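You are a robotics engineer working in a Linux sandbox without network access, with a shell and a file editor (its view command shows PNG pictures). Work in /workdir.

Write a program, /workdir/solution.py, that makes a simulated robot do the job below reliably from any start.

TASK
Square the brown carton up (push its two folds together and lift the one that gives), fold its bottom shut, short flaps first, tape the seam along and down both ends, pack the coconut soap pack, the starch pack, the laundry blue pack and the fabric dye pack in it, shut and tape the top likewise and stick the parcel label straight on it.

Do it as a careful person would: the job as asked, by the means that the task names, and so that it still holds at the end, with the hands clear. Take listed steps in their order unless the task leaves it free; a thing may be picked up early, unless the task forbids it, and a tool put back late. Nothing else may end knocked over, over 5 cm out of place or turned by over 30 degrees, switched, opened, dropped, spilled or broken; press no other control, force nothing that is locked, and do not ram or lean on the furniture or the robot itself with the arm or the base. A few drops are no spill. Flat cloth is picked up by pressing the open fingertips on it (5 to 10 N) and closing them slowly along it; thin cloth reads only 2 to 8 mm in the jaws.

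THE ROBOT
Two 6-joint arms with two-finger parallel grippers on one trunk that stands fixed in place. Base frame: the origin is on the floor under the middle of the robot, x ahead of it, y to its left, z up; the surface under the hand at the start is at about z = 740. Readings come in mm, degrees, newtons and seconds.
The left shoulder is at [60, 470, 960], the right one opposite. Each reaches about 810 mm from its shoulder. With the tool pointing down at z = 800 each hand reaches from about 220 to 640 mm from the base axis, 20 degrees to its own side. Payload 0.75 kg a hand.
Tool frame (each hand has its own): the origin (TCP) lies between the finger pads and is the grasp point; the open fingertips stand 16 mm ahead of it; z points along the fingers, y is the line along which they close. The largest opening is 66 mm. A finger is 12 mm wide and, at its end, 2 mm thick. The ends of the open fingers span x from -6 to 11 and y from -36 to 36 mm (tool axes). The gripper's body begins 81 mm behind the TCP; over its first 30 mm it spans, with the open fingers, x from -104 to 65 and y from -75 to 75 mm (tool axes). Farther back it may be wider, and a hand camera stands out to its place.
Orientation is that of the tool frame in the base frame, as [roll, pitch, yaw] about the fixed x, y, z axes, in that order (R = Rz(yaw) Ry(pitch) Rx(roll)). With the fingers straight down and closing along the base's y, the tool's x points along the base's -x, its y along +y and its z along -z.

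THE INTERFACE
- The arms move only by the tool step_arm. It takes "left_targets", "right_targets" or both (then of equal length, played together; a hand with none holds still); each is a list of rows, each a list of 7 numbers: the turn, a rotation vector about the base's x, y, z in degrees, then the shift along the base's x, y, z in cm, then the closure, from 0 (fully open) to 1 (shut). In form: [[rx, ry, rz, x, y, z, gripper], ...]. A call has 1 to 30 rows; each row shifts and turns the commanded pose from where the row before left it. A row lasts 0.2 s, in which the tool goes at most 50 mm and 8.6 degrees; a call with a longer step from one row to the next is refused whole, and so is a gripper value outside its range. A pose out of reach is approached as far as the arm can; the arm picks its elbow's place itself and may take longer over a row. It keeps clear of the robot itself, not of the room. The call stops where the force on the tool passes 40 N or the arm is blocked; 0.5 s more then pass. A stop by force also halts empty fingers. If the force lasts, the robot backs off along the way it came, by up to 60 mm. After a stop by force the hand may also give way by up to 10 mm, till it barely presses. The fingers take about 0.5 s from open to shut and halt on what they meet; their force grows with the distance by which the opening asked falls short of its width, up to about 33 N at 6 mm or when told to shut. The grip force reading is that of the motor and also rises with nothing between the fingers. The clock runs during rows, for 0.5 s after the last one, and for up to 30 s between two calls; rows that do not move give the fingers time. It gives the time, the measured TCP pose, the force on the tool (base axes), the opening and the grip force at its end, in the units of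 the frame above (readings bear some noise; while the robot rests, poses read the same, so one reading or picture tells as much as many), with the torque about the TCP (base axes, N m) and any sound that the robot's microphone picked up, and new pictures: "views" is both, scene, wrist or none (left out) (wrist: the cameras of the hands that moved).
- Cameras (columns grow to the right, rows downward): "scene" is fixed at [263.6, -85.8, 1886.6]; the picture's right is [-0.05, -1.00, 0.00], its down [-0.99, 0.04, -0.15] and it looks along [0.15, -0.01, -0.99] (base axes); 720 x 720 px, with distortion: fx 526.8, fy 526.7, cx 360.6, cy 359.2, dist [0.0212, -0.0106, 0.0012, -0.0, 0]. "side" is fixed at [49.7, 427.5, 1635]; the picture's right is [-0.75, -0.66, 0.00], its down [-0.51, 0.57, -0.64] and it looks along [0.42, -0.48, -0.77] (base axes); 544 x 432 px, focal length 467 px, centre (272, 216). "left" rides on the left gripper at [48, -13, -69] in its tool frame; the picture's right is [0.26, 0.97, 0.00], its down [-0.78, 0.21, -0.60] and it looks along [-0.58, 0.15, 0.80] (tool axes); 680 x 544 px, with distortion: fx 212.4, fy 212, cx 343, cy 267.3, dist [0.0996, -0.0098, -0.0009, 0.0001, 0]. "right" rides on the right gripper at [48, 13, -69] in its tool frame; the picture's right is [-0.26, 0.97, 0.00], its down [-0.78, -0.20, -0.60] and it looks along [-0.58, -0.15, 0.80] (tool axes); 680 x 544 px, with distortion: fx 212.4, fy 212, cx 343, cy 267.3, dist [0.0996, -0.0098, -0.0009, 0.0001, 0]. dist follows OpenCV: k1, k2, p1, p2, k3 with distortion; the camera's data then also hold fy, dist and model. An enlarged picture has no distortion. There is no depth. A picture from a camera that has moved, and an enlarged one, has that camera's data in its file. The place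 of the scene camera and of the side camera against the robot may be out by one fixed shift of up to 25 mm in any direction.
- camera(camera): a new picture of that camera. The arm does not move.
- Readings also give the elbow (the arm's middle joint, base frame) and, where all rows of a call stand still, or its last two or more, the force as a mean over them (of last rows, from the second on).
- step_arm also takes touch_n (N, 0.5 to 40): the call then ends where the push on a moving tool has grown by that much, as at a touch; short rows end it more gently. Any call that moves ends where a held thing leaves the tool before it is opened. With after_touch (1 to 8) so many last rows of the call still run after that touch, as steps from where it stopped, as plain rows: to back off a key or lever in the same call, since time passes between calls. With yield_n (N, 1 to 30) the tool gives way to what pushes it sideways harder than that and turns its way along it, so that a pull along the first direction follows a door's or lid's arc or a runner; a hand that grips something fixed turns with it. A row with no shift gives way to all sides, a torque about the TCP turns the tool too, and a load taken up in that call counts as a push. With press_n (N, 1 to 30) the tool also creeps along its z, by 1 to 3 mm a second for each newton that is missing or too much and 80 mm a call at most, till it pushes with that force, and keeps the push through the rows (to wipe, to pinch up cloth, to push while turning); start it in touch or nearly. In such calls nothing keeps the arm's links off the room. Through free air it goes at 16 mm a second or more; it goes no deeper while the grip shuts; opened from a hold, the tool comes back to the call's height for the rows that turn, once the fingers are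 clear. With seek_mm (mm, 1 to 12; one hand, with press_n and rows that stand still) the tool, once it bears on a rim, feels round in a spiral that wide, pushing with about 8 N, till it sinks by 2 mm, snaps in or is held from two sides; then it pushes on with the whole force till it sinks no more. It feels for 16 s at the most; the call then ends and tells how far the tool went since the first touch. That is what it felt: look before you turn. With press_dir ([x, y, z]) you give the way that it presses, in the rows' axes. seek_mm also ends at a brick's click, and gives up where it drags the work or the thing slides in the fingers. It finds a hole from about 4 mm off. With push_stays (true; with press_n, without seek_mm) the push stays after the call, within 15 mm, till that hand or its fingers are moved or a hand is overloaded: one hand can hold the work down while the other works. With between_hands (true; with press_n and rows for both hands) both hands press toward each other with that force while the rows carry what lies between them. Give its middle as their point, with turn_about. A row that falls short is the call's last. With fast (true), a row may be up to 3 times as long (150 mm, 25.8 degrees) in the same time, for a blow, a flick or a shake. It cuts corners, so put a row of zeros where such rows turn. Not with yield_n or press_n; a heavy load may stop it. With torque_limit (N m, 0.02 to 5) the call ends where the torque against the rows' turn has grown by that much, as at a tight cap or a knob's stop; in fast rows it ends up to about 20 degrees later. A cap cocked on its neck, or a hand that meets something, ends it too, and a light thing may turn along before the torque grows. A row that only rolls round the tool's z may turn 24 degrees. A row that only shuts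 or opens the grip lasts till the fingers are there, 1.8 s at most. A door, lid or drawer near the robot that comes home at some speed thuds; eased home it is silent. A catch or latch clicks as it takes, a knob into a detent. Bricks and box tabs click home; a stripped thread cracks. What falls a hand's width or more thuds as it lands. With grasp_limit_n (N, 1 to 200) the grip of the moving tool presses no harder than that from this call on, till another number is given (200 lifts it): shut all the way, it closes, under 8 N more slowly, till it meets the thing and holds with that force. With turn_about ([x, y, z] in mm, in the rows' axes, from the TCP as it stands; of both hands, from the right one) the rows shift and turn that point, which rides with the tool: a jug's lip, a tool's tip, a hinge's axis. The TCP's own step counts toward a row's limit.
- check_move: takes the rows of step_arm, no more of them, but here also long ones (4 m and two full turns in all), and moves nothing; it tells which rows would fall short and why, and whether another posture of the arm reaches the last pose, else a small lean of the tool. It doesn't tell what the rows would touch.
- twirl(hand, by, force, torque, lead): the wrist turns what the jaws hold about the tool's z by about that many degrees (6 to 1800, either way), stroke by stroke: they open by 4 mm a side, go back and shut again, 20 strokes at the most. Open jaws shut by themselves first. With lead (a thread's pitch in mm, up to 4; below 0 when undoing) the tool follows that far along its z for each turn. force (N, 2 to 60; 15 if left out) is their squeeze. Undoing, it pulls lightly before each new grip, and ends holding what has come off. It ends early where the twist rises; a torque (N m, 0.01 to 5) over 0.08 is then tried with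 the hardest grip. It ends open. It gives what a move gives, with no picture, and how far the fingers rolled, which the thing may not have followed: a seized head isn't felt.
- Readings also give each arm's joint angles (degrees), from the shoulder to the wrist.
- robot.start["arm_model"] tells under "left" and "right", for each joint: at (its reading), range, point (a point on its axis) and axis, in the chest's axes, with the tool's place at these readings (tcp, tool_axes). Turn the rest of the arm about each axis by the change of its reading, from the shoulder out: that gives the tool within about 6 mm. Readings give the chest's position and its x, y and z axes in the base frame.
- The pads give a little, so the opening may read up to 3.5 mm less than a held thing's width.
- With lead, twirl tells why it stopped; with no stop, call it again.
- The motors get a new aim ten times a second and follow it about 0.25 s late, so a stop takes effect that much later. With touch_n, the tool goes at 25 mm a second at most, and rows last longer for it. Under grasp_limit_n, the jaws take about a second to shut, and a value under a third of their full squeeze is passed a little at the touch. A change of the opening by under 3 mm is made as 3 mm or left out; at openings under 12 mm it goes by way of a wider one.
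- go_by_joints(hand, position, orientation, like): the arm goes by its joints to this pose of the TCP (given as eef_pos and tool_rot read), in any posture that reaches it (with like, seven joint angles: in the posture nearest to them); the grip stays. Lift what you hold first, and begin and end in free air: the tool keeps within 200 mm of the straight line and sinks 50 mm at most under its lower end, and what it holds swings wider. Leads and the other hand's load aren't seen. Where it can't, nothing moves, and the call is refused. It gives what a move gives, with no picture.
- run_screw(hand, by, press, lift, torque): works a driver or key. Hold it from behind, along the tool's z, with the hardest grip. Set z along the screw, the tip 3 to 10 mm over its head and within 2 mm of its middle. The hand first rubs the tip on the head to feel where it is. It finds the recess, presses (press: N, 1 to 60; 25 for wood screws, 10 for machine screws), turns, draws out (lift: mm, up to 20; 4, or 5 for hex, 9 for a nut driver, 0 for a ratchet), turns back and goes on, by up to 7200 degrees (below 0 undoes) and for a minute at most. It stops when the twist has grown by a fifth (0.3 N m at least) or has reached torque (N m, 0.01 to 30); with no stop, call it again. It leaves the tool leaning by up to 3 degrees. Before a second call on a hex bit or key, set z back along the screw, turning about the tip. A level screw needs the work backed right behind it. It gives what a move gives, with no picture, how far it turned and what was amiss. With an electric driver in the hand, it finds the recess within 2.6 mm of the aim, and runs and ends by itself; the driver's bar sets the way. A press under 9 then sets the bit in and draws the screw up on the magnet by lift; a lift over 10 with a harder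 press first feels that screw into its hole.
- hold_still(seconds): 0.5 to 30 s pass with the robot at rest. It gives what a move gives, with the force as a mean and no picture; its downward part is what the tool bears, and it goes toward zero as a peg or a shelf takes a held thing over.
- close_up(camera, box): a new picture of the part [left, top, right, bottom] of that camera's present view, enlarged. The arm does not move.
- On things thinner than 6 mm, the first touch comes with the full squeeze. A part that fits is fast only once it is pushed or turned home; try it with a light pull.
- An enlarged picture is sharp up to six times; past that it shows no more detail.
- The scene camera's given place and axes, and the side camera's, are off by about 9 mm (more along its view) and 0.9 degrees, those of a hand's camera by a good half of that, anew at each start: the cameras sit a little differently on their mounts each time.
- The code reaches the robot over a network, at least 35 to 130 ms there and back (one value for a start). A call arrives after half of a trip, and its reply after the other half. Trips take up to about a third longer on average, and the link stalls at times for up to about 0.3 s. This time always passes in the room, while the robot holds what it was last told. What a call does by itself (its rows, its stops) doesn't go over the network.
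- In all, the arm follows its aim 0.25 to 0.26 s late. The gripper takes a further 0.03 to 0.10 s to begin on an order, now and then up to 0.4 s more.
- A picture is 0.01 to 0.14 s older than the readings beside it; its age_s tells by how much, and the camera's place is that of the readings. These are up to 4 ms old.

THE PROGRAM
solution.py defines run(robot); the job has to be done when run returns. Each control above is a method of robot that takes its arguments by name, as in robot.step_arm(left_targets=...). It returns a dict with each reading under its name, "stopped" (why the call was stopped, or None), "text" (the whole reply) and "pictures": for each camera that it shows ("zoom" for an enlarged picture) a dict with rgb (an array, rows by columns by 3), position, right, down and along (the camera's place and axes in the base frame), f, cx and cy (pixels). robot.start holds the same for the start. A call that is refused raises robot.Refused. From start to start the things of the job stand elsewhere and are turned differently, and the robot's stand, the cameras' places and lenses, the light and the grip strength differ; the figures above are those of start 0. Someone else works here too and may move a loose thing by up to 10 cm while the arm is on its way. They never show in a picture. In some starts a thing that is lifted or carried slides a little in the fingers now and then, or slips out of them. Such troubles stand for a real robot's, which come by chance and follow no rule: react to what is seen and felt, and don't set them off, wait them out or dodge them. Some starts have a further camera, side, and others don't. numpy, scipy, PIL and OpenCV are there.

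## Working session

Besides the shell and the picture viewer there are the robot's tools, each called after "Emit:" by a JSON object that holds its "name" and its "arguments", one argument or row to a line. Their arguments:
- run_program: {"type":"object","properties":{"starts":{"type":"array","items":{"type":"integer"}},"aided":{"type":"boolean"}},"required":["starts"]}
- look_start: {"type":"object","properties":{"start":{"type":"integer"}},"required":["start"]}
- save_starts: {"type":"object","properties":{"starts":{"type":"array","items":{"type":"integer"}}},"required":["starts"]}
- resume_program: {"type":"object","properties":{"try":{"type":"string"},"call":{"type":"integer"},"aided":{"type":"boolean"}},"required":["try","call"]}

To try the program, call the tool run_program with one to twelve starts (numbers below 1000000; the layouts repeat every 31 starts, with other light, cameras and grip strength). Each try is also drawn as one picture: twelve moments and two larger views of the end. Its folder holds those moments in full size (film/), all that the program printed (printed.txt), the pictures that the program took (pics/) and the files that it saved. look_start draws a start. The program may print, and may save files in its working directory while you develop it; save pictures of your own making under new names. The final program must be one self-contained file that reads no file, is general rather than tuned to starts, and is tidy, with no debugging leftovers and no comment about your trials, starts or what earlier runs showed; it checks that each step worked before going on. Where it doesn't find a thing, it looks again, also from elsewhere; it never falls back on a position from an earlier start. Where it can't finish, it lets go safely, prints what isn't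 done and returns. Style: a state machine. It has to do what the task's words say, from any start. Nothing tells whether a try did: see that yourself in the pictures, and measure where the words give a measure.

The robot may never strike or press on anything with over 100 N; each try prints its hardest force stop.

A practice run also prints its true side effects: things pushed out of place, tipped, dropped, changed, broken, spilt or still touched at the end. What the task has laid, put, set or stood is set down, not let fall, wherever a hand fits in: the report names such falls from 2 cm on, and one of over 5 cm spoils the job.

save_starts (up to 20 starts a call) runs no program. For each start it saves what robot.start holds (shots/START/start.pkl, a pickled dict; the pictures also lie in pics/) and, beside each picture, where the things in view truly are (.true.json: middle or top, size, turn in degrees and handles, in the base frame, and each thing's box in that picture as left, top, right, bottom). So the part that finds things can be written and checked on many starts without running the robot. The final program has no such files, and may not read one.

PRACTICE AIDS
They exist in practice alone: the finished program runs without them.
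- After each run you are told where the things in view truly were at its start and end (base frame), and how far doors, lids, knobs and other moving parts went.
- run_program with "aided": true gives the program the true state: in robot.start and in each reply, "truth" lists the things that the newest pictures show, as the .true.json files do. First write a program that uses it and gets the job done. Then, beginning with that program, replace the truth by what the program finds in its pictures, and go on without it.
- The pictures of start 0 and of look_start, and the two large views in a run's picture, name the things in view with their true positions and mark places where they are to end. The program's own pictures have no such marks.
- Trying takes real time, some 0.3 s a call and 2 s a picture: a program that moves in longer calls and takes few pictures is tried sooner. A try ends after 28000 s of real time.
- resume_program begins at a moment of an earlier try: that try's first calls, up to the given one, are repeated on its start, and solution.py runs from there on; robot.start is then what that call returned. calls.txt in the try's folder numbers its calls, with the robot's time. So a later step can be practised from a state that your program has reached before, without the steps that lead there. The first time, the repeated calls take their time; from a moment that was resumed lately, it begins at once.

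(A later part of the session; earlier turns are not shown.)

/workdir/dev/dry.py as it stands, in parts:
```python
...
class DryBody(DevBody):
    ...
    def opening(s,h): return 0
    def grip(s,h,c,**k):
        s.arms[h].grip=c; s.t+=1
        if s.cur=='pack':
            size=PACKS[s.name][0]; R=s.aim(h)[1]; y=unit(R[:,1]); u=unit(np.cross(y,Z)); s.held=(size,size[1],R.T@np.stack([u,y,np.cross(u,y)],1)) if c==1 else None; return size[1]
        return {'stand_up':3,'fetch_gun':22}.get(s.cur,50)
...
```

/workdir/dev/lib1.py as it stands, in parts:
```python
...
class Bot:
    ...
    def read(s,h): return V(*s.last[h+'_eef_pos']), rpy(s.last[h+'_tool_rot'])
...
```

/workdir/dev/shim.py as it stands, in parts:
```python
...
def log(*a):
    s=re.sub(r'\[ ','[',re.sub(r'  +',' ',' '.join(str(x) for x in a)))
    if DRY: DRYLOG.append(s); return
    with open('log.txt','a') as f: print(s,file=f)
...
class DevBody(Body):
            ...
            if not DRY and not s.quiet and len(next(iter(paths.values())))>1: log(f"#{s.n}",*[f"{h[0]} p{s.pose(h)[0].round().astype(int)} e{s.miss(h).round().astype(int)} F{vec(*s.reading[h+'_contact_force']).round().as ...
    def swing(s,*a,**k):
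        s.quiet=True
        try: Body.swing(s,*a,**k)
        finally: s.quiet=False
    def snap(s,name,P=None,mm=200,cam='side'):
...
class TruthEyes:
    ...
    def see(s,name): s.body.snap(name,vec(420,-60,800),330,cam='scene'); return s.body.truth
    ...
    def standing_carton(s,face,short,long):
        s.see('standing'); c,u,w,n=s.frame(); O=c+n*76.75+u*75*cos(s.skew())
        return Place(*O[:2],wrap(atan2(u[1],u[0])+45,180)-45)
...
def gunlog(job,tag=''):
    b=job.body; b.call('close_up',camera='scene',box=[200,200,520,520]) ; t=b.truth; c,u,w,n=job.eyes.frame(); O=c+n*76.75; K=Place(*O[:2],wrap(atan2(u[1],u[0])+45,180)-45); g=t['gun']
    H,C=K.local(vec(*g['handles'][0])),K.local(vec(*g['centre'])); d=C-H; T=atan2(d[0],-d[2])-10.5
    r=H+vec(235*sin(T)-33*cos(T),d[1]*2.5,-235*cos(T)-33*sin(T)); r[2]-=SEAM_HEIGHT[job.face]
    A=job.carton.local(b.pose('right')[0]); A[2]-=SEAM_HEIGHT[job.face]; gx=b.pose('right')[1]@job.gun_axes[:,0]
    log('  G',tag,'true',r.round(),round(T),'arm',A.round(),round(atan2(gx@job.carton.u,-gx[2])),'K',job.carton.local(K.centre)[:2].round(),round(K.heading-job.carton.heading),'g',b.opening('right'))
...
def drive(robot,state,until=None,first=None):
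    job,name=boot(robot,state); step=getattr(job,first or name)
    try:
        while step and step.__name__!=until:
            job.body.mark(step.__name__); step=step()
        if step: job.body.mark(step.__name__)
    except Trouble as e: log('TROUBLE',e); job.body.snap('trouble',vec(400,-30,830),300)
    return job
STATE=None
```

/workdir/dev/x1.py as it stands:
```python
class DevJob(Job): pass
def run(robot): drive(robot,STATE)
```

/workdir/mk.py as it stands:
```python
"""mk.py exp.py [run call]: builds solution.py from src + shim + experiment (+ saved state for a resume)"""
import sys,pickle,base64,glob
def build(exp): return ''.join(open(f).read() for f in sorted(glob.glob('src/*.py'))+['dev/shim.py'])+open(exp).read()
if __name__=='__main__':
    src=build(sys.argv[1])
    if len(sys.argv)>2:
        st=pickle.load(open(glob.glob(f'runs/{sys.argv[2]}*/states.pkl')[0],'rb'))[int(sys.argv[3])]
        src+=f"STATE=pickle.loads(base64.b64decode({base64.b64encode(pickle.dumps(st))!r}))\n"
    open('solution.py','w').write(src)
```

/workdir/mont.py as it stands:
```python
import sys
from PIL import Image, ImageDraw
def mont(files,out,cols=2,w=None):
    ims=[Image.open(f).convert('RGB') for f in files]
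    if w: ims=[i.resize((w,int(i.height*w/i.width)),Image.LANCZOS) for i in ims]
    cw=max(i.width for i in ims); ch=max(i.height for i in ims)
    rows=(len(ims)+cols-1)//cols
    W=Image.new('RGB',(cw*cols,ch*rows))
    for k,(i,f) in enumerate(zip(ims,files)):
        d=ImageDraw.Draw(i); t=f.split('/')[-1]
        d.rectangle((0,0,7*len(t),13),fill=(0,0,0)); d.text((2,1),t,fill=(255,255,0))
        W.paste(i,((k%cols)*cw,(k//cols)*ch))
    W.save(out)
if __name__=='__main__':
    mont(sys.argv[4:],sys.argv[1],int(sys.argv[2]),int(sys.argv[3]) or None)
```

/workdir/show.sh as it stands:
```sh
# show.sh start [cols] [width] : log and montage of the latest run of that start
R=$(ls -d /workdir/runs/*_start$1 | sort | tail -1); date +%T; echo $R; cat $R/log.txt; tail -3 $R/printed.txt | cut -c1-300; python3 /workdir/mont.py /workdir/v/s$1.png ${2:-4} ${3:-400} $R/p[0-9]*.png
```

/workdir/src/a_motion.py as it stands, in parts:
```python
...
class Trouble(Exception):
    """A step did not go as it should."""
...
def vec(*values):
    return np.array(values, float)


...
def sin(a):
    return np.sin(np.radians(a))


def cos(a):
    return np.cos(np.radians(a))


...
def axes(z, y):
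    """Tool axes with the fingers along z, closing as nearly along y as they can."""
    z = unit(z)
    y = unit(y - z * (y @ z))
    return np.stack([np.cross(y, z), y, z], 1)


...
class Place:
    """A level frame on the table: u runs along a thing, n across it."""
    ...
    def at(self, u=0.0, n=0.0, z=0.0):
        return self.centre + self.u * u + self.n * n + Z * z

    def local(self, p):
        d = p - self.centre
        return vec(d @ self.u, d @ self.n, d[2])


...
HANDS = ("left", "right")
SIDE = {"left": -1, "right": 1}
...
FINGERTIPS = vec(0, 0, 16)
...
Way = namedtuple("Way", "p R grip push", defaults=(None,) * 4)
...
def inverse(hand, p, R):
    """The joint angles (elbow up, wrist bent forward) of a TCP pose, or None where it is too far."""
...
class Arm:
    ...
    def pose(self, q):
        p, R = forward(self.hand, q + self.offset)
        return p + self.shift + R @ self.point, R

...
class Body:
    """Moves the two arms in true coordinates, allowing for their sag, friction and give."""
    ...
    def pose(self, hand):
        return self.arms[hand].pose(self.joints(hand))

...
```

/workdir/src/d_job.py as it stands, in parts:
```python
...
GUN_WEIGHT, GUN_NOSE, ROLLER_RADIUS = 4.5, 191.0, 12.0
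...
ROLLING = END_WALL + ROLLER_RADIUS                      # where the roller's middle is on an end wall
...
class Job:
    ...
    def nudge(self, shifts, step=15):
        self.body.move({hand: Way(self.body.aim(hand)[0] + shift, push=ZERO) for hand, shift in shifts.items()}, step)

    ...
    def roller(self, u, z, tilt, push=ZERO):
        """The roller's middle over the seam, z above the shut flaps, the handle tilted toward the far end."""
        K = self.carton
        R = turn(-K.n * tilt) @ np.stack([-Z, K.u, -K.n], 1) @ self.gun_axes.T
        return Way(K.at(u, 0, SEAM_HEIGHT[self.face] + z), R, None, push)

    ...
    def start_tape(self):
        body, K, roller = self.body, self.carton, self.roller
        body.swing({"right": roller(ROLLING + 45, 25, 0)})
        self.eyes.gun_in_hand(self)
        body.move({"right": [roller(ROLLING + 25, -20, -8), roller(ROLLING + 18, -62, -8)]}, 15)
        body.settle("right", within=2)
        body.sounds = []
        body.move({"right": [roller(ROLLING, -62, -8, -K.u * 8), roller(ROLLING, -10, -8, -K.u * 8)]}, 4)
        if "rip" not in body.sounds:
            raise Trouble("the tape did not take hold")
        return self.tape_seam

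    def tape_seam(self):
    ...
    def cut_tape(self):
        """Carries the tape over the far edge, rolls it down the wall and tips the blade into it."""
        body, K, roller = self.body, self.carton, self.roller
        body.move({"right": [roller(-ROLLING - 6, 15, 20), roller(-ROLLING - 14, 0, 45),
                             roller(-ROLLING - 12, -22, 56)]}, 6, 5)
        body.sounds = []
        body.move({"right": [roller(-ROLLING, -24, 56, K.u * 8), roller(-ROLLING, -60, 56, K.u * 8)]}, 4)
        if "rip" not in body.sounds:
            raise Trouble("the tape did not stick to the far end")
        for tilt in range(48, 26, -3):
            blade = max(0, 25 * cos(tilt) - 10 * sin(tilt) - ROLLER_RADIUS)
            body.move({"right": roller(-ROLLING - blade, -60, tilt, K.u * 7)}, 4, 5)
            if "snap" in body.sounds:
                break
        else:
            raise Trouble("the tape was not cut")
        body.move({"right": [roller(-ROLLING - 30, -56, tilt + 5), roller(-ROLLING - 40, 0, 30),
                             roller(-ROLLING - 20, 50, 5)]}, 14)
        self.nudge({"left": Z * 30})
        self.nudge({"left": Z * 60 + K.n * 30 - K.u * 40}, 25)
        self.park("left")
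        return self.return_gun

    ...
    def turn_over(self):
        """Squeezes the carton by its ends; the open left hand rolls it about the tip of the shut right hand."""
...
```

View /workdir/v/s15.png

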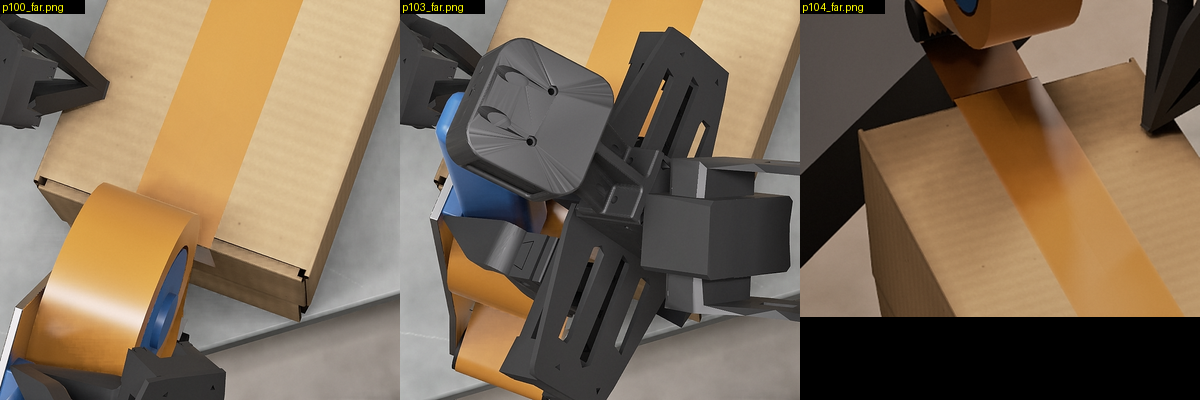

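```bash
cd /workdir && ls runs/042_start15/p*.png runs/040_start0/p*.png; python3 mont.py v/a.png 3 400 runs/042_start15/p*far.png runs/042_start15/p*_l.png runs/040_start0/p*.png; cat runs/040_start0/log.txt | cut -c1-150
```

```text
runs/040_start0/p078_down.png
runs/040_start0/p082_off.png
runs/040_start0/p085_off.png
runs/042_start15/p115_far.png
runs/042_start15/p116_l.png
== cut @71 t178
#72 r p[273 19 901] e[0 0 4] F[3 -18 -7] g22
 T bB90 bW89 fB90 lB93 lW91 rB92 ([338, -130, 866], -35.0, 90)
 inhand 42.3 side -0.1 grip [49.9 -1. -13.3] pt [145.8 32. 114.8] was [143.1 33.4 117.3]
 NOTE {'heard': 'rip'}
#74 r p[287 11 895] e[5 -1 0] F[-8 25 -5] g22
 T bB90 bW89 fB90 lB93 lW91 rB92 ([339, -130, 866], -35.0, 90)
 inhand 42.5 side 2.7 grip [49.4 -3.5 -13.5] pt [145.9 29.5 115.5] was [143.1 33.4 117.3]
 NOTE {'heard': 'rip'}
#76 r p[288 11 862] e[5 -1 3] F[-6 5 1] g22
 T bB90 bW89 fB90 lB93 lW91 rB92 ([339, -130, 866], -35.0, 90)
 inhand 42.5 side 3.2 grip [48.5 -4.5 -12.9] pt [146.1 28.5 116.5] was [143.1 33.4 117.3]
 T bB90 bW89 fB90 lB93 lW91 rB92 ([339, -130, 866], -35.0, 90)
== cut2 @78 t185
#79 r p[288 10 858] e[6 -3 -1] F[-5 22 -5] g23
48 [-119.2 1.1 117.7] -0.25833701813960497 22.6
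 NOTE {'heard': 'snap'}
45 [-118.5 0.1 117.9] 0.20153860295625017 22.6
#81 r p[258 32 866] e[-1 2 5] F[3 -18 -6] g23
 T bB90 bW89 fB90 lB92 lW91 rB92 ([338, -131, 866], -35.0, 90)
#83 r p[246 40 983] e[2 -1 4] F[0 6 -7] g22
 T bB90 bW89 fB90 lB92 lW91 rB91 ([338, -131, 866], -35.0, 90)
```

View /workdir/v/a.png

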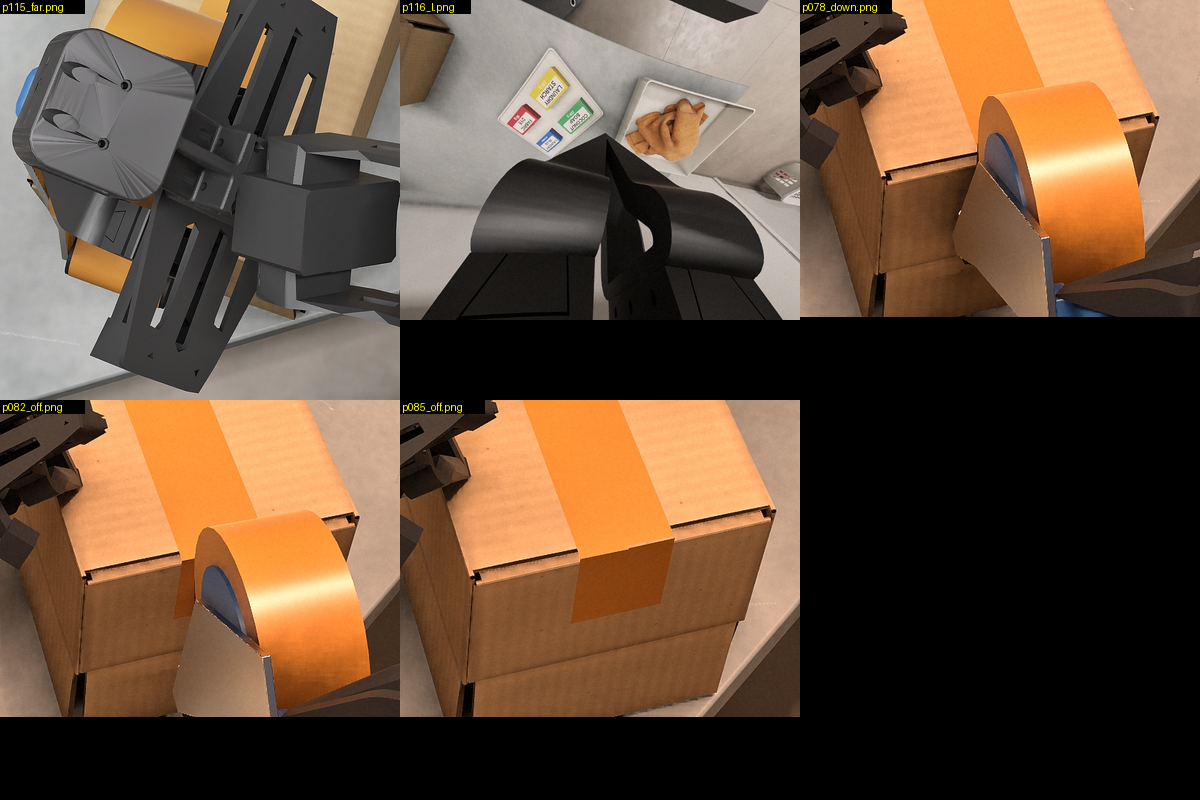

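```bash
cd /workdir && python3 - <<'E'
from PIL import Image
import glob
fs=sorted(glob.glob('runs/041_start0/film/*.png')); 
W=Image.new('RGB',(1200,600))
for i,k in enumerate((0,1,2,3,4,9,10,11)):
    im=Image.open(fs[k]); s=im.size[0]/720; W.paste(im.crop([int(v*s) for v in (400,230,620,450)]).resize((300,300)),(i%4*300,i//4*300))
W.save('v/a.png')
E
sed -n 20,30p runs/041_start0/log.txt | cut -c1-120; sed -n 49,57p runs/041_start15/calls.txt
```

```text
#24 l p[323 -85 894] e[1 -1 0] F[-2 12 5] g50
#26 l p[445 -4 983] e[3 1 -1] F[-14 17 -6] g2
#27 l p[444 -4 955] e[2 1 -1] F[14 -18 5] g2
#29 l p[423 11 1027] e[1 -2 -4] F[0 -2 -6] g26
== fold_short_flaps @30 t76
 T rW85 ([331, -109, 866], -42.0, 90)
#33 l p[338 36 982] e[3 0 -2] F[-1 -1 4] g60 r p[484 -94 981] e[0 1 -3] F[17 11 4] g60
#37 l p[369 2 970] e[-4 -2 4] F[-11 17 -1] g47 r p[457 -68 970] e[10 -6 4] F[20 10 5] g46
#38 l p[377 -4 925] e[0 -3 9] F[-3 3 6] g39 r p[447 -60 919] e[5 -2 3] F[5 -1 8] g39
#39 l p[355 20 870] e[4 -1 4] F[2 -2 6] g0 r p[466 -76 868] e[-3 5 2] F[-1 1 7] g0
#41 l p[362 11 1000] e[0 -1 -1] F[1 -1 -6] g0 r p[461 -72 1000] e[2 0 -1] F[-4 -2 -6] g0
49 119.6 s close_up
50 125.3 s step_arm
51 127.5 s step_arm
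52 128.2 s step_arm
53 132.3 s step_arm
54 135.2 s step_arm
55 136.2 s step_arm
56 138.4 s step_arm
57 138.4 s close_up
```

View /workdir/v/a.png

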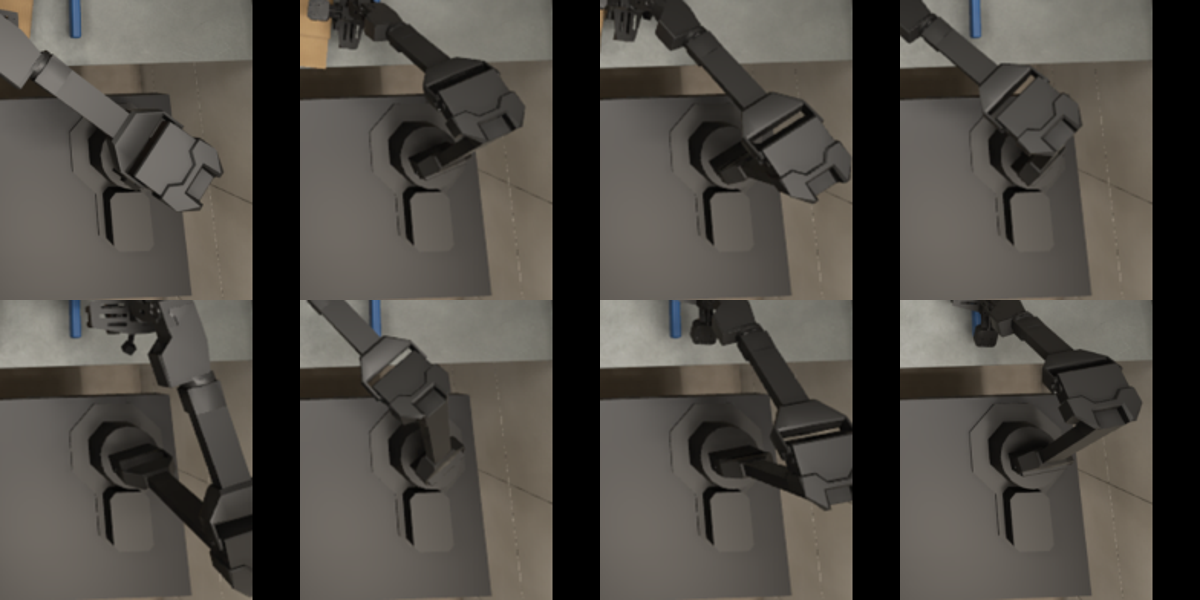

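```bash
cd /workdir && python3 - <<'E'
s=open('dev/shim.py').read()
s=s.replace("    def swing(s,*a,**k):\n        s.quiet=True","    def grip(s,h,c,**k):\n        t=s.reading['t']; w=Body.grip(s,h,c,**k); log(f\"#{s.n} grip {h[0]} {c:.2f} -> {w} F{s.reading[h+'_gripper_force']} {s.reading['t']-t:.1f}s\"); return w\n    def swing(s,*a,**k):\n        s.quiet=True")
open('dev/shim.py','w').write(s)
s=open('src/d_job.py').read()
a=s.index('        body.move({"right": [roller(-ROLLING - 6, 15, 20)'); b=s.index('        self.nudge({"left": Z * 30})')
s=s[:a]+'''        body.move({"right": [roller(-ROLLING - 10, 15, 20), roller(-ROLLING - 20, 0, 45),
                             roller(-ROLLING - 18, -22, 55)]}, 6, 5)
        body.sounds = []
        body.move({"right": roller(-ROLLING, -24, 55, K.u * 8)}, 4)
        body.move({"right": roller(-ROLLING, -50, 55, K.u * 8)}, 4)
        if "rip" not in body.sounds:
            raise Trouble("the tape did not stick to the far end")
        for depth, tilt in ((56, 49), (61, 44), (66, 40), (71, 36), (76, 31), (80, 25), (82, 18), (82, 10)):
            blade = max(0, 25 * cos(tilt) - 10 * sin(tilt) - ROLLER_RADIUS)
            body.move({"right": roller(-ROLLING - blade, -depth, tilt, K.u * 7)}, 3, 3)
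            if "snap" in body.sounds:
                break
        else:
            raise Trouble("the tape was not cut")
        body.move({"right": [roller(-ROLLING - 35, 5 - depth, tilt + 5), roller(-ROLLING - 45, 0, 25),
                             roller(-ROLLING - 20, 50, 5)]}, 14)
'''+s[b:]
open('src/d_job.py','w').write(s)
E
cat > dev/x2.py <<'E'
class DevJob(Job):
    def go(s):
        b=s.body; mv=b.move; s.start_tape(); s.tape_seam()
        def move(ways,*a,**k):
            b.quiet=True; mv(ways,*a,**k); b.quiet=False
            if 'right' in ways: gunlog(s)
        b.move=move
        try: s.cut_tape()
        finally: del b.move
        return s.return_gun
def run(robot): drive(robot,STATE,first='go',until='pack')
E
python3 mk.py dev/x2.py 041_start15 62
```

```text
(no output)
```

Emit:
{"name": "resume_program", "arguments": {
  "try": "041_start15",
  "call": 62,
  "aided": true
}}

```text
start 15: the program ran to its end; ended at 191 s after 32 calls; force stops 0; side effects: tape gun is still touched; carton back bottom is still touched; picture: runs/044_start15/film.png
truly, at the start (base frame, mm): brown carton middle [446.0, -10.0, 742.0], turned -90.0 degrees; coconut soap pack middle [427.0, 347.0, 762.0], turned -34.0 degrees; brown carton inside top [401.0, -10.0, 818.0], turned -90.0 degrees; starch pack middle [377.0, 274.0, 761.0], turned -34.0 degrees; laundry blue pack middle [533.0, 274.0, 759.0], turned -34.0 degrees; fabric dye pack middle [483.0, 202.0, 758.0], turned -34.0 degrees; parcel label middle [420.0, -522.0, 815.0], turned -90.0 degrees; brown carton back bottom flap middle [357.0, -160.0, 751.0], turned to 0.0 degrees (shut 90.0, open 0.0); brown carton back wall middle [446.0, -160.0, 751.0], turned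 to 178.0 degrees (shut 90.0, open 0.0); brown carton front bottom flap middle [357.0, -10.0, 742.0], turned to 0.0 degrees (shut 90.0, open 0.0); brown carton left bottom flap middle [361.0, 25.0, 748.0], turned to 0.0 degrees (shut 90.0, open 0.0); goods tray middle [455.0, 274.0, 745.0], turned -124.0 degrees; brown carton left wall middle [446.0, 25.0, 748.0], turned to 2.0 degrees (shut 90.0, open 0.0); brown carton back top flap middle [535.0, -160.0, 751.0], turned to 0.0 degrees (shut 90.0, open 0.0); brown carton front top flap middle [535.0, -10.0, 742.0], turned to 0.0 degrees (shut 90.0, open 0.0); brown carton left top flap middle [531.0, 25.0, 748.0], turned to 0.0 degrees (shut 90.0, open 0.0)
truly, at the end (base frame, mm): brown carton middle [336.0, -111.0, 866.0], turned -36.0 degrees; coconut soap pack middle [427.0, 347.0, 762.0], turned -34.0 degrees; brown carton inside top [381.0, -49.0, 911.0], turned -36.0 degrees; starch pack middle [377.0, 274.0, 761.0], turned -34.0 degrees; laundry blue pack middle [533.0, 274.0, 759.0], turned -34.0 degrees; fabric dye pack middle [483.0, 202.0, 758.0], turned -34.0 degrees; parcel label middle [420.0, -522.0, 815.0], turned -90.0 degrees; brown carton back bottom flap middle [403.0, -17.0, 917.0], turned to 90.6 degrees (shut 90.0, open 0.0); blue tape gun middle [283.0, 27.0, 1014.0], turned -22.0 degrees; brown carton left bottom flap middle [321.0, -6.0, 910.0], turned to 94.7 degrees (shut 90.0, open 0.0); brown carton back wall middle [426.0, 14.0, 866.0], turned to 90.0 degrees (shut 90.0, open 0.0); brown carton left wall middle [290.0, 17.0, 866.0], turned to 90.0 degrees (shut 90.0, open 0.0); brown carton front bottom flap middle [358.0, -80.0, 917.0], turned to 90.6 degrees (shut 90.0, open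 0.0); brown carton right bottom flap middle [441.0, -92.0, 910.0], turned to 94.5 degrees (shut 90.0, open 0.0); brown carton back top flap middle [426.0, 15.0, 777.0], turned to -1.8 degrees (shut 90.0, open 0.0); brown carton left top flap middle [290.0, 17.0, 781.0], turned to -0.0 degrees (shut 90.0, open 0.0)
truly, parts that move: brown carton back bottom flap turns from 90 (shut) to 0 (open) degrees: 0 at the start, 0 to 90.7 on the way, 90.6 at the end; brown carton back wall turns from 90 (shut) to 0 (open) degrees: 178 at the start, 89.9 to 178 on the way, 90 at the end; brown carton front bottom flap turns from 90 (shut) to 0 (open) degrees: 0 at the start, 0 to 90.7 on the way, 90.6 at the end; brown carton left bottom flap turns from 90 (shut) to 0 (open) degrees: 0 at the start, 0 to 95.8 on the way, 94.7 at the end; brown carton left wall turns from 90 (shut) to 0 (open) degrees: 2 at the start, 2 to 90.1 on the way, 90 at the end; brown carton back top flap turns from 90 (shut) to 0 (open) degrees: 0 at the start, -1.9 to 0 on the way, -1.8 at the end; brown carton front top flap turns from 90 (shut) to 0 (open) degrees: 0 at the start, 0 to 2.8 on the way, 2.5 at the end; brown carton left top flap turns from 90 (shut) to 0 (open) degrees: 0 at the start, 0 to 0 on the way, -0 at the end
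```

```bash
cd /workdir && sh show.sh 15 3 400 | tail -n +12
```

```text
#70 l p[375 29 923] e[-1 -2 1] F[1 2 32] g0
 NOTE {'heard': 'rip, rip, rip'}
#71 r p[306 14 931] e[8 -2 0] F[-1 -10 6] g22
 G true [-143. 2. -22.] 54 arm [-146. 0. -21.] 54 K [1. -4.] 0 g 21.7
 NOTE {'heard': 'rip'}
 G true [-125. 5. -35.] 52 arm [-121. 2. -29.] 55 K [1. -4.] 0 g 22.3
 NOTE {'heard': 'rip'}
 G true [-125. 5. -56.] 51 arm [-120. 2. -49.] 55 K [1. -4.] 0 g 22.3
 G true [-126. 3. -68.] 45 arm [-119. 1. -61.] 50 K [1. -4.] 0 g 22.3
 G true [-127. 6. -68.] 41 arm [-119. 2. -62.] 45 K [1. -4.] 0 g 22.3
 G true [-131. 7. -68.] 37 arm [-122. 4. -62.] 41 K [1. -4.] 0 g 22.3
 G true [-135. 7. -68.] 33 arm [-127. 6. -63.] 37 K [1. -4.] 0 g 22.6
 G true [-143. 7. -69.] 28 arm [-134. 7. -64.] 32 K [1. -4.] 0 g 22.6
 G true [-150. 5. -64.] 21 arm [-140. 8. -62.] 25 K [1. -4.] 0 g 22.6
 G true [-159. 5. -58.] 13 arm [-145. 10. -58.] 17 K [1. -4.] 0 g 22.6
 G true [-167. 6. -49.] 3 arm [-148. 12. -51.] 9 K [1. -4.] 0 g 23.2
TROUBLE the tape was not cut
 T bB91 bW90 fB91 lB95 lW90 rB94 ([336, -111, 866], -36.0, 90)
```

```bash
cd /workdir && python3 - <<'E'
s=open('src/d_job.py').read()
s=s.replace("roller(-ROLLING, -50, 55, K.u * 8)","roller(-ROLLING, -46, 55, K.u * 8)")
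s=s.replace("((56, 49), (61, 44), (66, 40), (71, 36), (76, 31), (80, 25), (82, 18), (82, 10))","((47, 47), (48, 41), (48, 36), (46, 31), (40, 26), (34, 20))")
s=s.replace("roller(ROLLING + 18, -62, -8)","roller(ROLLING + 18, -66, -8)").replace("roller(ROLLING, -62, -8, -K.u * 8)","roller(ROLLING, -66, -8, -K.u * 8)")
open('src/d_job.py','w').write(s)
E
python3 mk.py dev/x2.py 041_start15 62
```

```text
(no output)
```

Emit:
{"name": "resume_program", "arguments": {
  "try": "041_start15",
  "call": 62,
  "aided": true
}}

```text
start 15: the program ran to its end; ended at 246 s after 44 calls; force stops 1, the hardest at 40 N; side effects: carton back bottom is still touched; carton front bottom is still touched; picture: runs/045_start15/film.png
truly, at the start (base frame, mm): brown carton middle [446.0, -10.0, 742.0], turned -90.0 degrees; coconut soap pack middle [427.0, 347.0, 762.0], turned -34.0 degrees; brown carton inside top [401.0, -10.0, 818.0], turned -90.0 degrees; starch pack middle [377.0, 274.0, 761.0], turned -34.0 degrees; laundry blue pack middle [533.0, 274.0, 759.0], turned -34.0 degrees; fabric dye pack middle [483.0, 202.0, 758.0], turned -34.0 degrees; parcel label middle [420.0, -522.0, 815.0], turned -90.0 degrees; brown carton back bottom flap middle [357.0, -160.0, 751.0], turned to 0.0 degrees (shut 90.0, open 0.0); brown carton back wall middle [446.0, -160.0, 751.0], turned to 178.0 degrees (shut 90.0, open 0.0); brown carton front bottom flap middle [357.0, -10.0, 742.0], turned to 0.0 degrees (shut 90.0, open 0.0); brown carton left bottom flap middle [361.0, 25.0, 748.0], turned to 0.0 degrees (shut 90.0, open 0.0); goods tray middle [455.0, 274.0, 745.0], turned -124.0 degrees; brown carton left wall middle [446.0, 25.0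, 748.0], turned to 2.0 degrees (shut 90.0, open 0.0); brown carton back top flap middle [535.0, -160.0, 751.0], turned to 0.0 degrees (shut 90.0, open 0.0); brown carton front top flap middle [535.0, -10.0, 742.0], turned to 0.0 degrees (shut 90.0, open 0.0); brown carton left top flap middle [531.0, 25.0, 748.0], turned to 0.0 degrees (shut 90.0, open 0.0)
truly, at the end (base frame, mm): brown carton middle [339.0, -87.0, 866.0], turned -35.0 degrees; coconut soap pack middle [427.0, 347.0, 762.0], turned -34.0 degrees; brown carton inside top [383.0, -24.0, 910.0], turned -35.0 degrees; starch pack middle [377.0, 274.0, 761.0], turned -34.0 degrees; laundry blue pack middle [533.0, 274.0, 759.0], turned -34.0 degrees; fabric dye pack middle [483.0, 202.0, 758.0], turned -34.0 degrees; parcel label middle [420.0, -522.0, 815.0], turned -90.0 degrees; brown carton left bottom flap middle [323.0, 18.0, 910.0], turned to 94.4 degrees (shut 90.0, open 0.0); brown carton right bottom flap middle [444.0, -66.0, 910.0], turned to 94.2 degrees (shut 90.0, open 0.0); brown carton right wall middle [475.0, -88.0, 866.0], turned to 90.0 degrees (shut 90.0, open 0.0); brown carton left wall middle [292.0, 40.0, 866.0], turned to 90.0 degrees (shut 90.0, open 0.0); brown carton back bottom flap middle [406.0, 8.0, 916.0], turned to 90.6 degrees (shut 90.0, open 0.0); brown carton front bottom flap middle [361.0, -56.0, 916.0], turned to 90.6 degrees (shut 90.0, open 0.0); brown carton back wall middle [427.0, 39.0, 865.0], turned to 90.0 degrees (shut 90.0, open 0.0); brown carton right top flap middle [474.0, -89.0, 781.0], turned to 0.0 degrees (shut 90.0, open 0.0); brown carton left top flap middle [291.0, 40.0, 781.0], turned to -0.0 degrees (shut 90.0, open 0.0)
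truly, parts that move: brown carton back bottom flap turns from 90 (shut) to 0 (open) degrees: 0 at the start, 0 to 90.7 on the way, 90.6 at the end; brown carton back wall turns from 90 (shut) to 0 (open) degrees: 178 at the start, 89.9 to 178 on the way, 90 at the end; brown carton front bottom flap turns from 90 (shut) to 0 (open) degrees: 0 at the start, 0 to 90.7 on the way, 90.6 at the end; brown carton left bottom flap turns from 90 (shut) to 0 (open) degrees: 0 at the start, 0 to 95.9 on the way, 94.4 at the end; brown carton left wall turns from 90 (shut) to 0 (open) degrees: 2 at the start, 2 to 90.1 on the way, 90 at the end; brown carton back top flap turns from 90 (shut) to 0 (open) degrees: 0 at the start, -1.5 to 0.6 on the way, 0.6 at the end; brown carton front top flap turns from 90 (shut) to 0 (open) degrees: 0 at the start, 0 to 2.8 on the way, 1.2 at the end; brown carton left top flap turns from 90 (shut) to 0 (open) degrees: 0 at the start, 0 to 0 on the way, -0 at the end
```

```bash
cd /workdir && sh show.sh 15 3 400 | tail -n +14
```

```text
#72 r p[307 14 931] e[9 -2 0] F[-1 -12 7] g22
 G true [-144. 2. -20.] 53 arm [-147. 1. -19.] 54 K [0. -3.] 0 g 21.7
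 NOTE {'heard': 'rip'}
 G true [-125. 5. -34.] 52 arm [-122. 3. -28.] 55 K [1. -4.] 0 g 22.3
 NOTE {'heard': 'rip'}
 G true [-126. 6. -51.] 51 arm [-121. 4. -44.] 55 K [1. -4.] 0 g 22.3
 G true [-124. 7. -57.] 44 arm [-120. 3. -51.] 47 K [1. -4.] 0 g 22.3
 NOTE {'heard': 'snap'}
 G true [-128. 7. -57.] 38 arm [-120. 3. -51.] 42 K [1. -4.] 0 g 22.3
 G true [-145. 6. 44.] 4 arm [-143. 0. 46.] 6 K [1. -4.] 0 g 22.0
== return_gun @87 t194
#88 r p[517 -145 960] e[-3 1 1] F[-11 -5 -8] g22
#90 r p[458 -393 854] e[1 -1 4] F[0 1 6] g22
#91 r p[416 -388 745] e[1 1 2] F[-1 -1 22] g22
#92 grip r 0.20 -> 52.7 F0.2 2.0s
#93 r p[415 -387 864] e[0 2 -1] F[0 -1 -9] g53
== turn_over @94 t217
 T fB91 rB94 rW90 ([337, -107, 866], -35.0, 90)
#98 l p[272 33 851] e[-1 1 -3] F[-2 2 3] g66 r p[491 -121 856] e[1 1 2] F[3 0 2] g0
#102 l p[284 22 857] e[0 -3 3] F[-13 14 4] g66 r p[478 -111 855] e[-1 2 1] F[20 -7 -5] g0
#104 l p[307 41 980] e[6 1 5] F[0 -10 -6] g66 r p[462 -79 984] e[-22 24 9] F[6 4 -3] g0
 NOTE {'stopped': 'stopped in row 16 (left hand): the force on the tool passed its limit at 40 N (the readings are from after the stop); the commanded pose is now the measured one', 'stopped in row 16 (left
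#105
TROUBLE stopped in row 16 (left hand): the force on the tool passed its limit at 40 N (the readings are from after the stop); the commanded pose is now the measured one
 T bB91 bW90 fB91 lB94 lW90 rB94 rW90 ([339, -87, 866], -35.0, 90)
```

```bash
cd /workdir && R=runs/045_start15; ls $R/film; python3 mont.py v/a.png 3 400 $R/p*standing.png $R/film/09* $R/film/10* $R/film/11* $R/p*trouble.png; sed -n '33,50p' $R/calls.txt
```

```text
00_146s.png
01_155s.png
02_165s.png
03_165s.png
04_176s.png
05_188s.png
06_202s.png
07_217s.png
08_229s.png
09_229s.png
10_242s.png
11_246s.png
33 77.9 s step_arm
34 81.3 s step_arm
35 83.7 s step_arm
36 86.2 s step_arm
37 90.8 s hold_still
38 93.7 s step_arm
39 96.9 s step_arm
40 96.9 s close_up
41 100.0 s step_arm
42 101.3 s step_arm
43 102.2 s step_arm
44 102.9 s step_arm
45 109.3 s step_arm
46 113.8 s hold_still
47 116.4 s step_arm
48 119.6 s step_arm
49 119.6 s close_up
50 125.3 s step_arm
```

View /workdir/v/a.png

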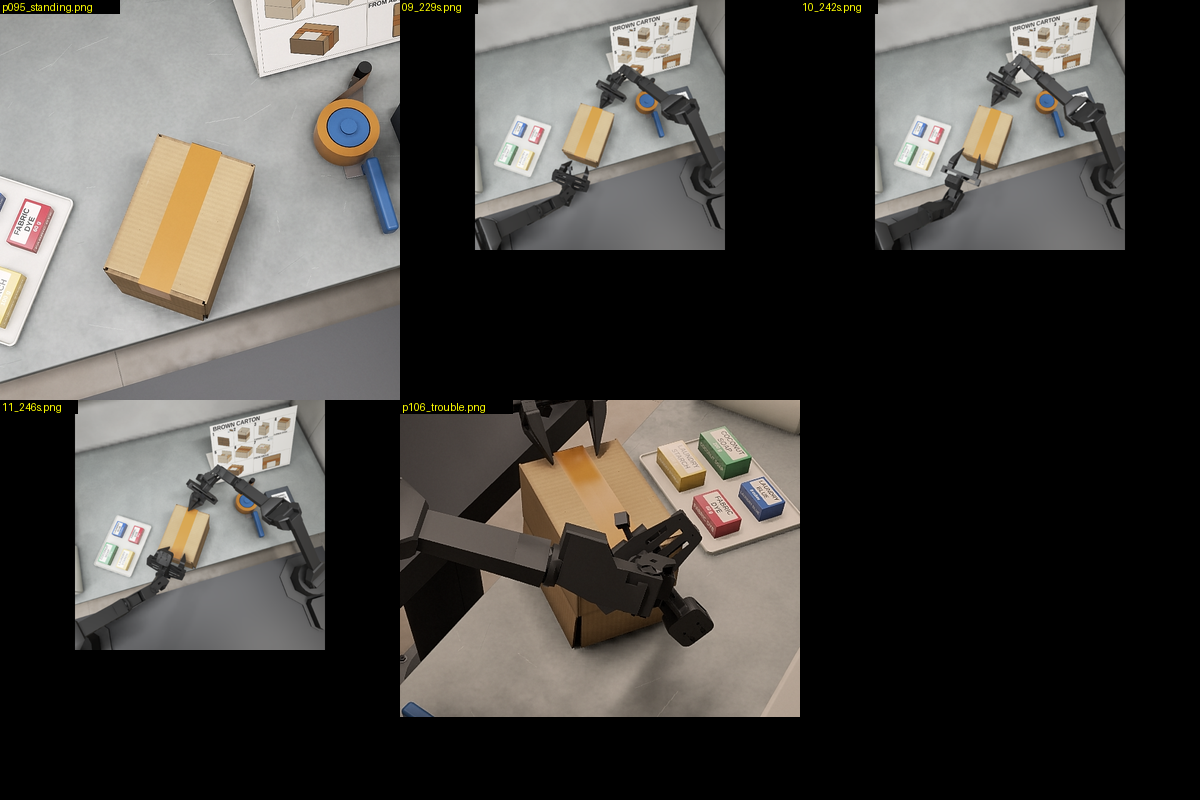

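```bash
cd /workdir && cat > dev/x2.py <<'E'
class DevJob(Job):
    def go(s):
        b=s.body; mv=b.move; n=[0]
        def move(ways,*a,**k):
            n[0]+=1
            if n[0]<3: return mv(ways,*a,**k)
            L,R=ways['left'],ways['right']
            if n[0]==3:
                L=[L[0]._replace(p=L[0].p-Z*18)]+L; R=[R[0]._replace(p=R[0].p-Z*18)]+R
            for l,r in zip(L,R):
                mv({'left':l,'right':r},*a,**k); b.snap('m',vec(390,-40,900),230); c=b.truth['c']['centre']
                if c[2]<868 and l.p[2]>900 and n[0]==3: raise Trouble('down')
        b.move=move
        try: s.turn_over()
        finally: del b.move
def run(robot): drive(robot,STATE,first='go',until='pack')
E
python3 mk.py dev/x2.py 045_start15 94
```

```text
(no output)
```

Emit:
{"name": "resume_program", "arguments": {
  "try": "045_start15",
  "call": 94,
  "aided": true
}}

```text
start 15: the program ran to its end; ended at 235 s after 14 calls; force stops 0; side effects: none; picture: runs/046_start15/film.png
truly, at the start (base frame, mm): brown carton middle [446.0, -10.0, 742.0], turned -90.0 degrees; coconut soap pack middle [427.0, 347.0, 762.0], turned -34.0 degrees; brown carton inside top [401.0, -10.0, 818.0], turned -90.0 degrees; starch pack middle [377.0, 274.0, 761.0], turned -34.0 degrees; laundry blue pack middle [533.0, 274.0, 759.0], turned -34.0 degrees; fabric dye pack middle [483.0, 202.0, 758.0], turned -34.0 degrees; parcel label middle [420.0, -522.0, 815.0], turned -90.0 degrees; brown carton back bottom flap middle [357.0, -160.0, 751.0], turned to 0.0 degrees (shut 90.0, open 0.0); brown carton back wall middle [446.0, -160.0, 751.0], turned to 178.0 degrees (shut 90.0, open 0.0); brown carton front bottom flap middle [357.0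, -10.0, 742.0], turned to 0.0 degrees (shut 90.0, open 0.0); brown carton left bottom flap middle [361.0, 25.0, 748.0], turned to 0.0 degrees (shut 90.0, open 0.0); goods tray middle [455.0, 274.0, 745.0], turned -124.0 degrees; brown carton left wall middle [446.0, 25.0, 748.0], turned to 2.0 degrees (shut 90.0, open 0.0); brown carton back top flap middle [535.0, -160.0, 751.0], turned to 0.0 degrees (shut 90.0, open 0.0); brown carton front top flap middle [535.0, -10.0, 742.0], turned to 0.0 degrees (shut 90.0, open 0.0); brown carton left top flap middle [531.0, 25.0, 748.0], turned to 0.0 degrees (shut 90.0, open 0.0)
truly, at the end (base frame, mm): brown carton middle [329.0, -100.0, 866.0], turned -35.0 degrees; coconut soap pack middle [427.0, 347.0, 762.0], turned -34.0 degrees; brown carton inside top [373.0, -37.0, 911.0], turned -35.0 degrees; starch pack middle [377.0, 274.0, 761.0], turned -34.0 degrees; laundry blue pack middle [533.0, 274.0, 759.0], turned -34.0 degrees; fabric dye pack middle [483.0, 202.0, 758.0], turned -34.0 degrees; parcel label middle [420.0, -522.0, 815.0], turned -90.0 degrees; brown carton right bottom flap middle [434.0, -79.0, 911.0], turned to 93.8 degrees (shut 90.0, open 0.0); brown carton left bottom flap middle [312.0, 5.0, 911.0], turned to 93.9 degrees (shut 90.0, open 0.0); brown carton right wall middle [465.0, -100.0, 866.0], turned to 90.0 degrees (shut 90.0, open 0.0); brown carton left wall middle [281.0, 27.0, 866.0], turned to 90.0 degrees (shut 90.0, open 0.0); brown carton back bottom flap middle [395.0, -5.0, 917.0], turned to 90.6 degrees (shut 90.0, open 0.0); brown carton front bottom flap middle [351.0, -69.0, 917.0], turned to 90.6 degrees (shut 90.0, open 0.0); brown carton back wall middle [416.0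, 26.0, 866.0], turned to 90.0 degrees (shut 90.0, open 0.0); brown carton right top flap middle [465.0, -101.0, 782.0], turned to -0.0 degrees (shut 90.0, open 0.0); brown carton left top flap middle [281.0, 27.0, 782.0], turned to -0.0 degrees (shut 90.0, open 0.0)
truly, parts that move: brown carton back bottom flap turns from 90 (shut) to 0 (open) degrees: 0 at the start, 0 to 90.7 on the way, 90.6 at the end; brown carton back wall turns from 90 (shut) to 0 (open) degrees: 178 at the start, 89.9 to 178 on the way, 90 at the end; brown carton front bottom flap turns from 90 (shut) to 0 (open) degrees: 0 at the start, 0 to 90.7 on the way, 90.6 at the end; brown carton left bottom flap turns from 90 (shut) to 0 (open) degrees: 0 at the start, 0 to 95.9 on the way, 93.9 at the end; brown carton left wall turns from 90 (shut) to 0 (open) degrees: 2 at the start, 2 to 90.1 on the way, 90 at the end; brown carton back top flap turns from 90 (shut) to 0 (open) degrees: 0 at the start, -1.5 to 0.6 on the way, 0.6 at the end; brown carton front top flap turns from 90 (shut) to 0 (open) degrees: 0 at the start, 0 to 2.8 on the way, 1.2 at the end; brown carton left top flap turns from 90 (shut) to 0 (open) degrees: 0 at the start, 0 to 0 on the way, -0 at the end
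```

```bash
cd /workdir && sh show.sh 15 3 400
```

```text
20:25:08
/workdir/runs/046_start15
== go @94 t217
 T fB91 rB94 rW90 ([337, -107, 866], -35.0, 90)
#98 l p[272 32 852] e[0 0 -2] F[0 -2 3] g66 r p[491 -120 856] e[1 1 2] F[3 1 4] g0
#101 l p[285 23 856] e[1 -2 2] F[-16 16 4] g66 r p[477 -112 850] e[-2 1 -4] F[31 -3 -5] g0
 T bB91 bW90 fB91 lB94 lW90 rB94 rW90 ([337, -108, 866], -35.0, 90)
#104 l p[285 23 888] e[1 -1 4] F[-12 9 -6] g66 r p[478 -111 881] e[-1 3 -3] F[12 -9 -6] g0
 T bB91 bW90 fB91 lB94 lW90 rB94 rW90 ([338, -108, 866], -35.0, 90)
#106 l p[297 25 949] e[13 0 9] F[0 0 -6] g66 r p[458 -91 938] e[-21 23 -2] F[1 0 -6] g0
 T bB91 bW90 fB91 lB94 lW90 rB94 rW90 ([329, -100, 866], -35.0, 90)
TROUBLE down
 T bB91 bW90 fB91 lB94 lW90 rB94 rW90 ([329, -100, 866], -35.0, 90)
```

View /workdir/v/s15.png

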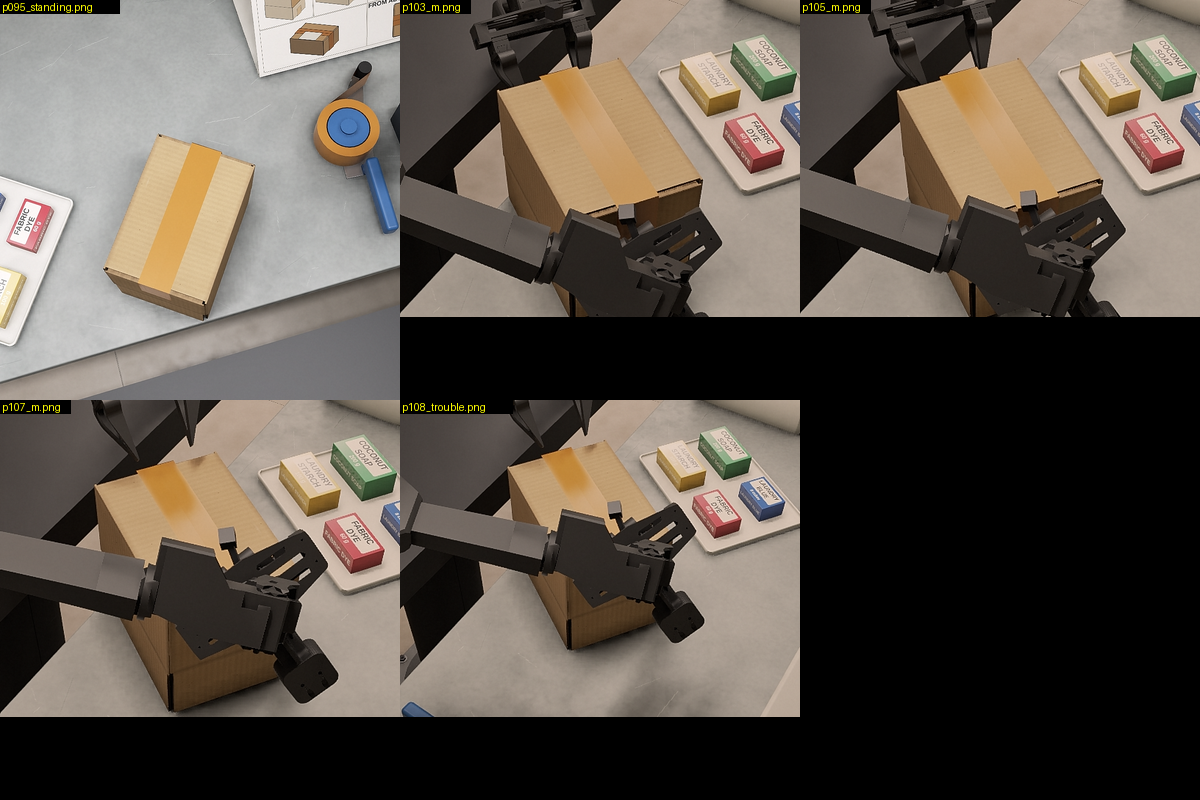

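```bash
cd /workdir && cat > dev/x2.py <<'E'
class DevJob(Job):
    def go(s):
        b=s.body; b.quiet=True
        for lean,flip,grip in ((88,1,0.),(75,1,0.),(75,-1,0.),(55,-1,0.),(88,1,1.)):
            s.eyes.see(None); K=s.eyes.standing_carton('bottom',90,90)
            def w(h,z,gap=0,push=0):
                d=K.n*SIDE[h]; aim=d*sin(lean)-Z*cos(lean); y=np.cross(d,Z)*flip
                R=axes(aim,y); edge=max(R[:,0]@d*8.5,-R[:,0]@d*8.5)
                return Way(K.at(0,-SIDE[h]*(78.5+gap+edge),z),R,grip,d*push)
            for a in b.arms.values(): a.point=FINGERTIPS+X*2.5
            both=lambda *a,step=5: b.move({h:w(h,*a) for h in HANDS},step)
            try:
                b.swing({h:w(h,260,40) for h in HANDS}); both(150,14,step=15); both(150,0,0); both(150,0,15); both(168,0,15)
                b.snap('t',K.at(0,0,150),200); log(lean,flip,grip,[(b.pose(h)[1][2,0].round(1),K.local(b.pose(h)[0]).round(),b.reading[h+'_contact_force']) for h in HANDS])
                both(150,0,15); both(150,0,0); both(150,14); both(260,40,step=15)
            except Trouble as e: log(lean,flip,e)
def run(robot): drive(robot,STATE,first='go',until='pack')
E
cat > /tmp/t.py <<'E'
import sys; sys.path.insert(0,'.')
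import mk
exec(mk.build('dev/x1.py'))
K=Place(382,-45,-35)
for lean,flip in ((88,1),(75,1),(75,-1),(55,-1)):
  for h in HANDS:
    d=K.n*SIDE[h]; aim=d*sin(lean)-Z*cos(lean); R=axes(aim,np.cross(d,Z)*flip); p=K.at(0,-SIDE[h]*90,150)
    print(lean,flip,h,R[2,0].round(1),inverse(h,p-R[:,2]*16,R),inverse(h,p-R[:,2]*16+Z*110-d*30,R))
E
python3 /tmp/t.py
```

```text
88 1 left 1.0 [28.  64.5 52.7 85.  95.3 62.4] [25.  54.2 51.1 85.4 99.1 74.1]
88 1 right 1.0 [ 50.   28.3 145.4 174.9  81.7   0.6] [ 49.2  -3.6 152.  173.1  56.6   3.6]
75 1 left 1.0 [28.8 58.6 54.9 73.8 89.6 65.8] [25.7 50.8 48.3 73.6 96.5 78.7]
75 1 right 1.0 [ 50.1  16.4 145.5 174.4  57.    1.8] [ 49.4 -13.  147.4 169.1  29.8   8. ]
75 -1 left -1.0 [  28.8   58.6   54.9   73.8   89.6 -114.2] [  25.7   50.8   48.3   73.6   96.5 -101.3]
75 -1 right -1.0 [  50.1   16.4  145.5  174.4   57.  -178.2] [  49.4  -13.   147.4  169.1   29.8 -172. ]
55 -1 left -0.8 [  32.    51.6   55.    55.5   83.  -105.3] [ 28.9  47.7  41.   54.9  95.7 -92.5]
55 -1 right -0.8 [  50.7    5.1  137.9  168.7   18.3 -171.8] [ 50.2 -16.5 134.6  29.4   8.1 -31.9]
```

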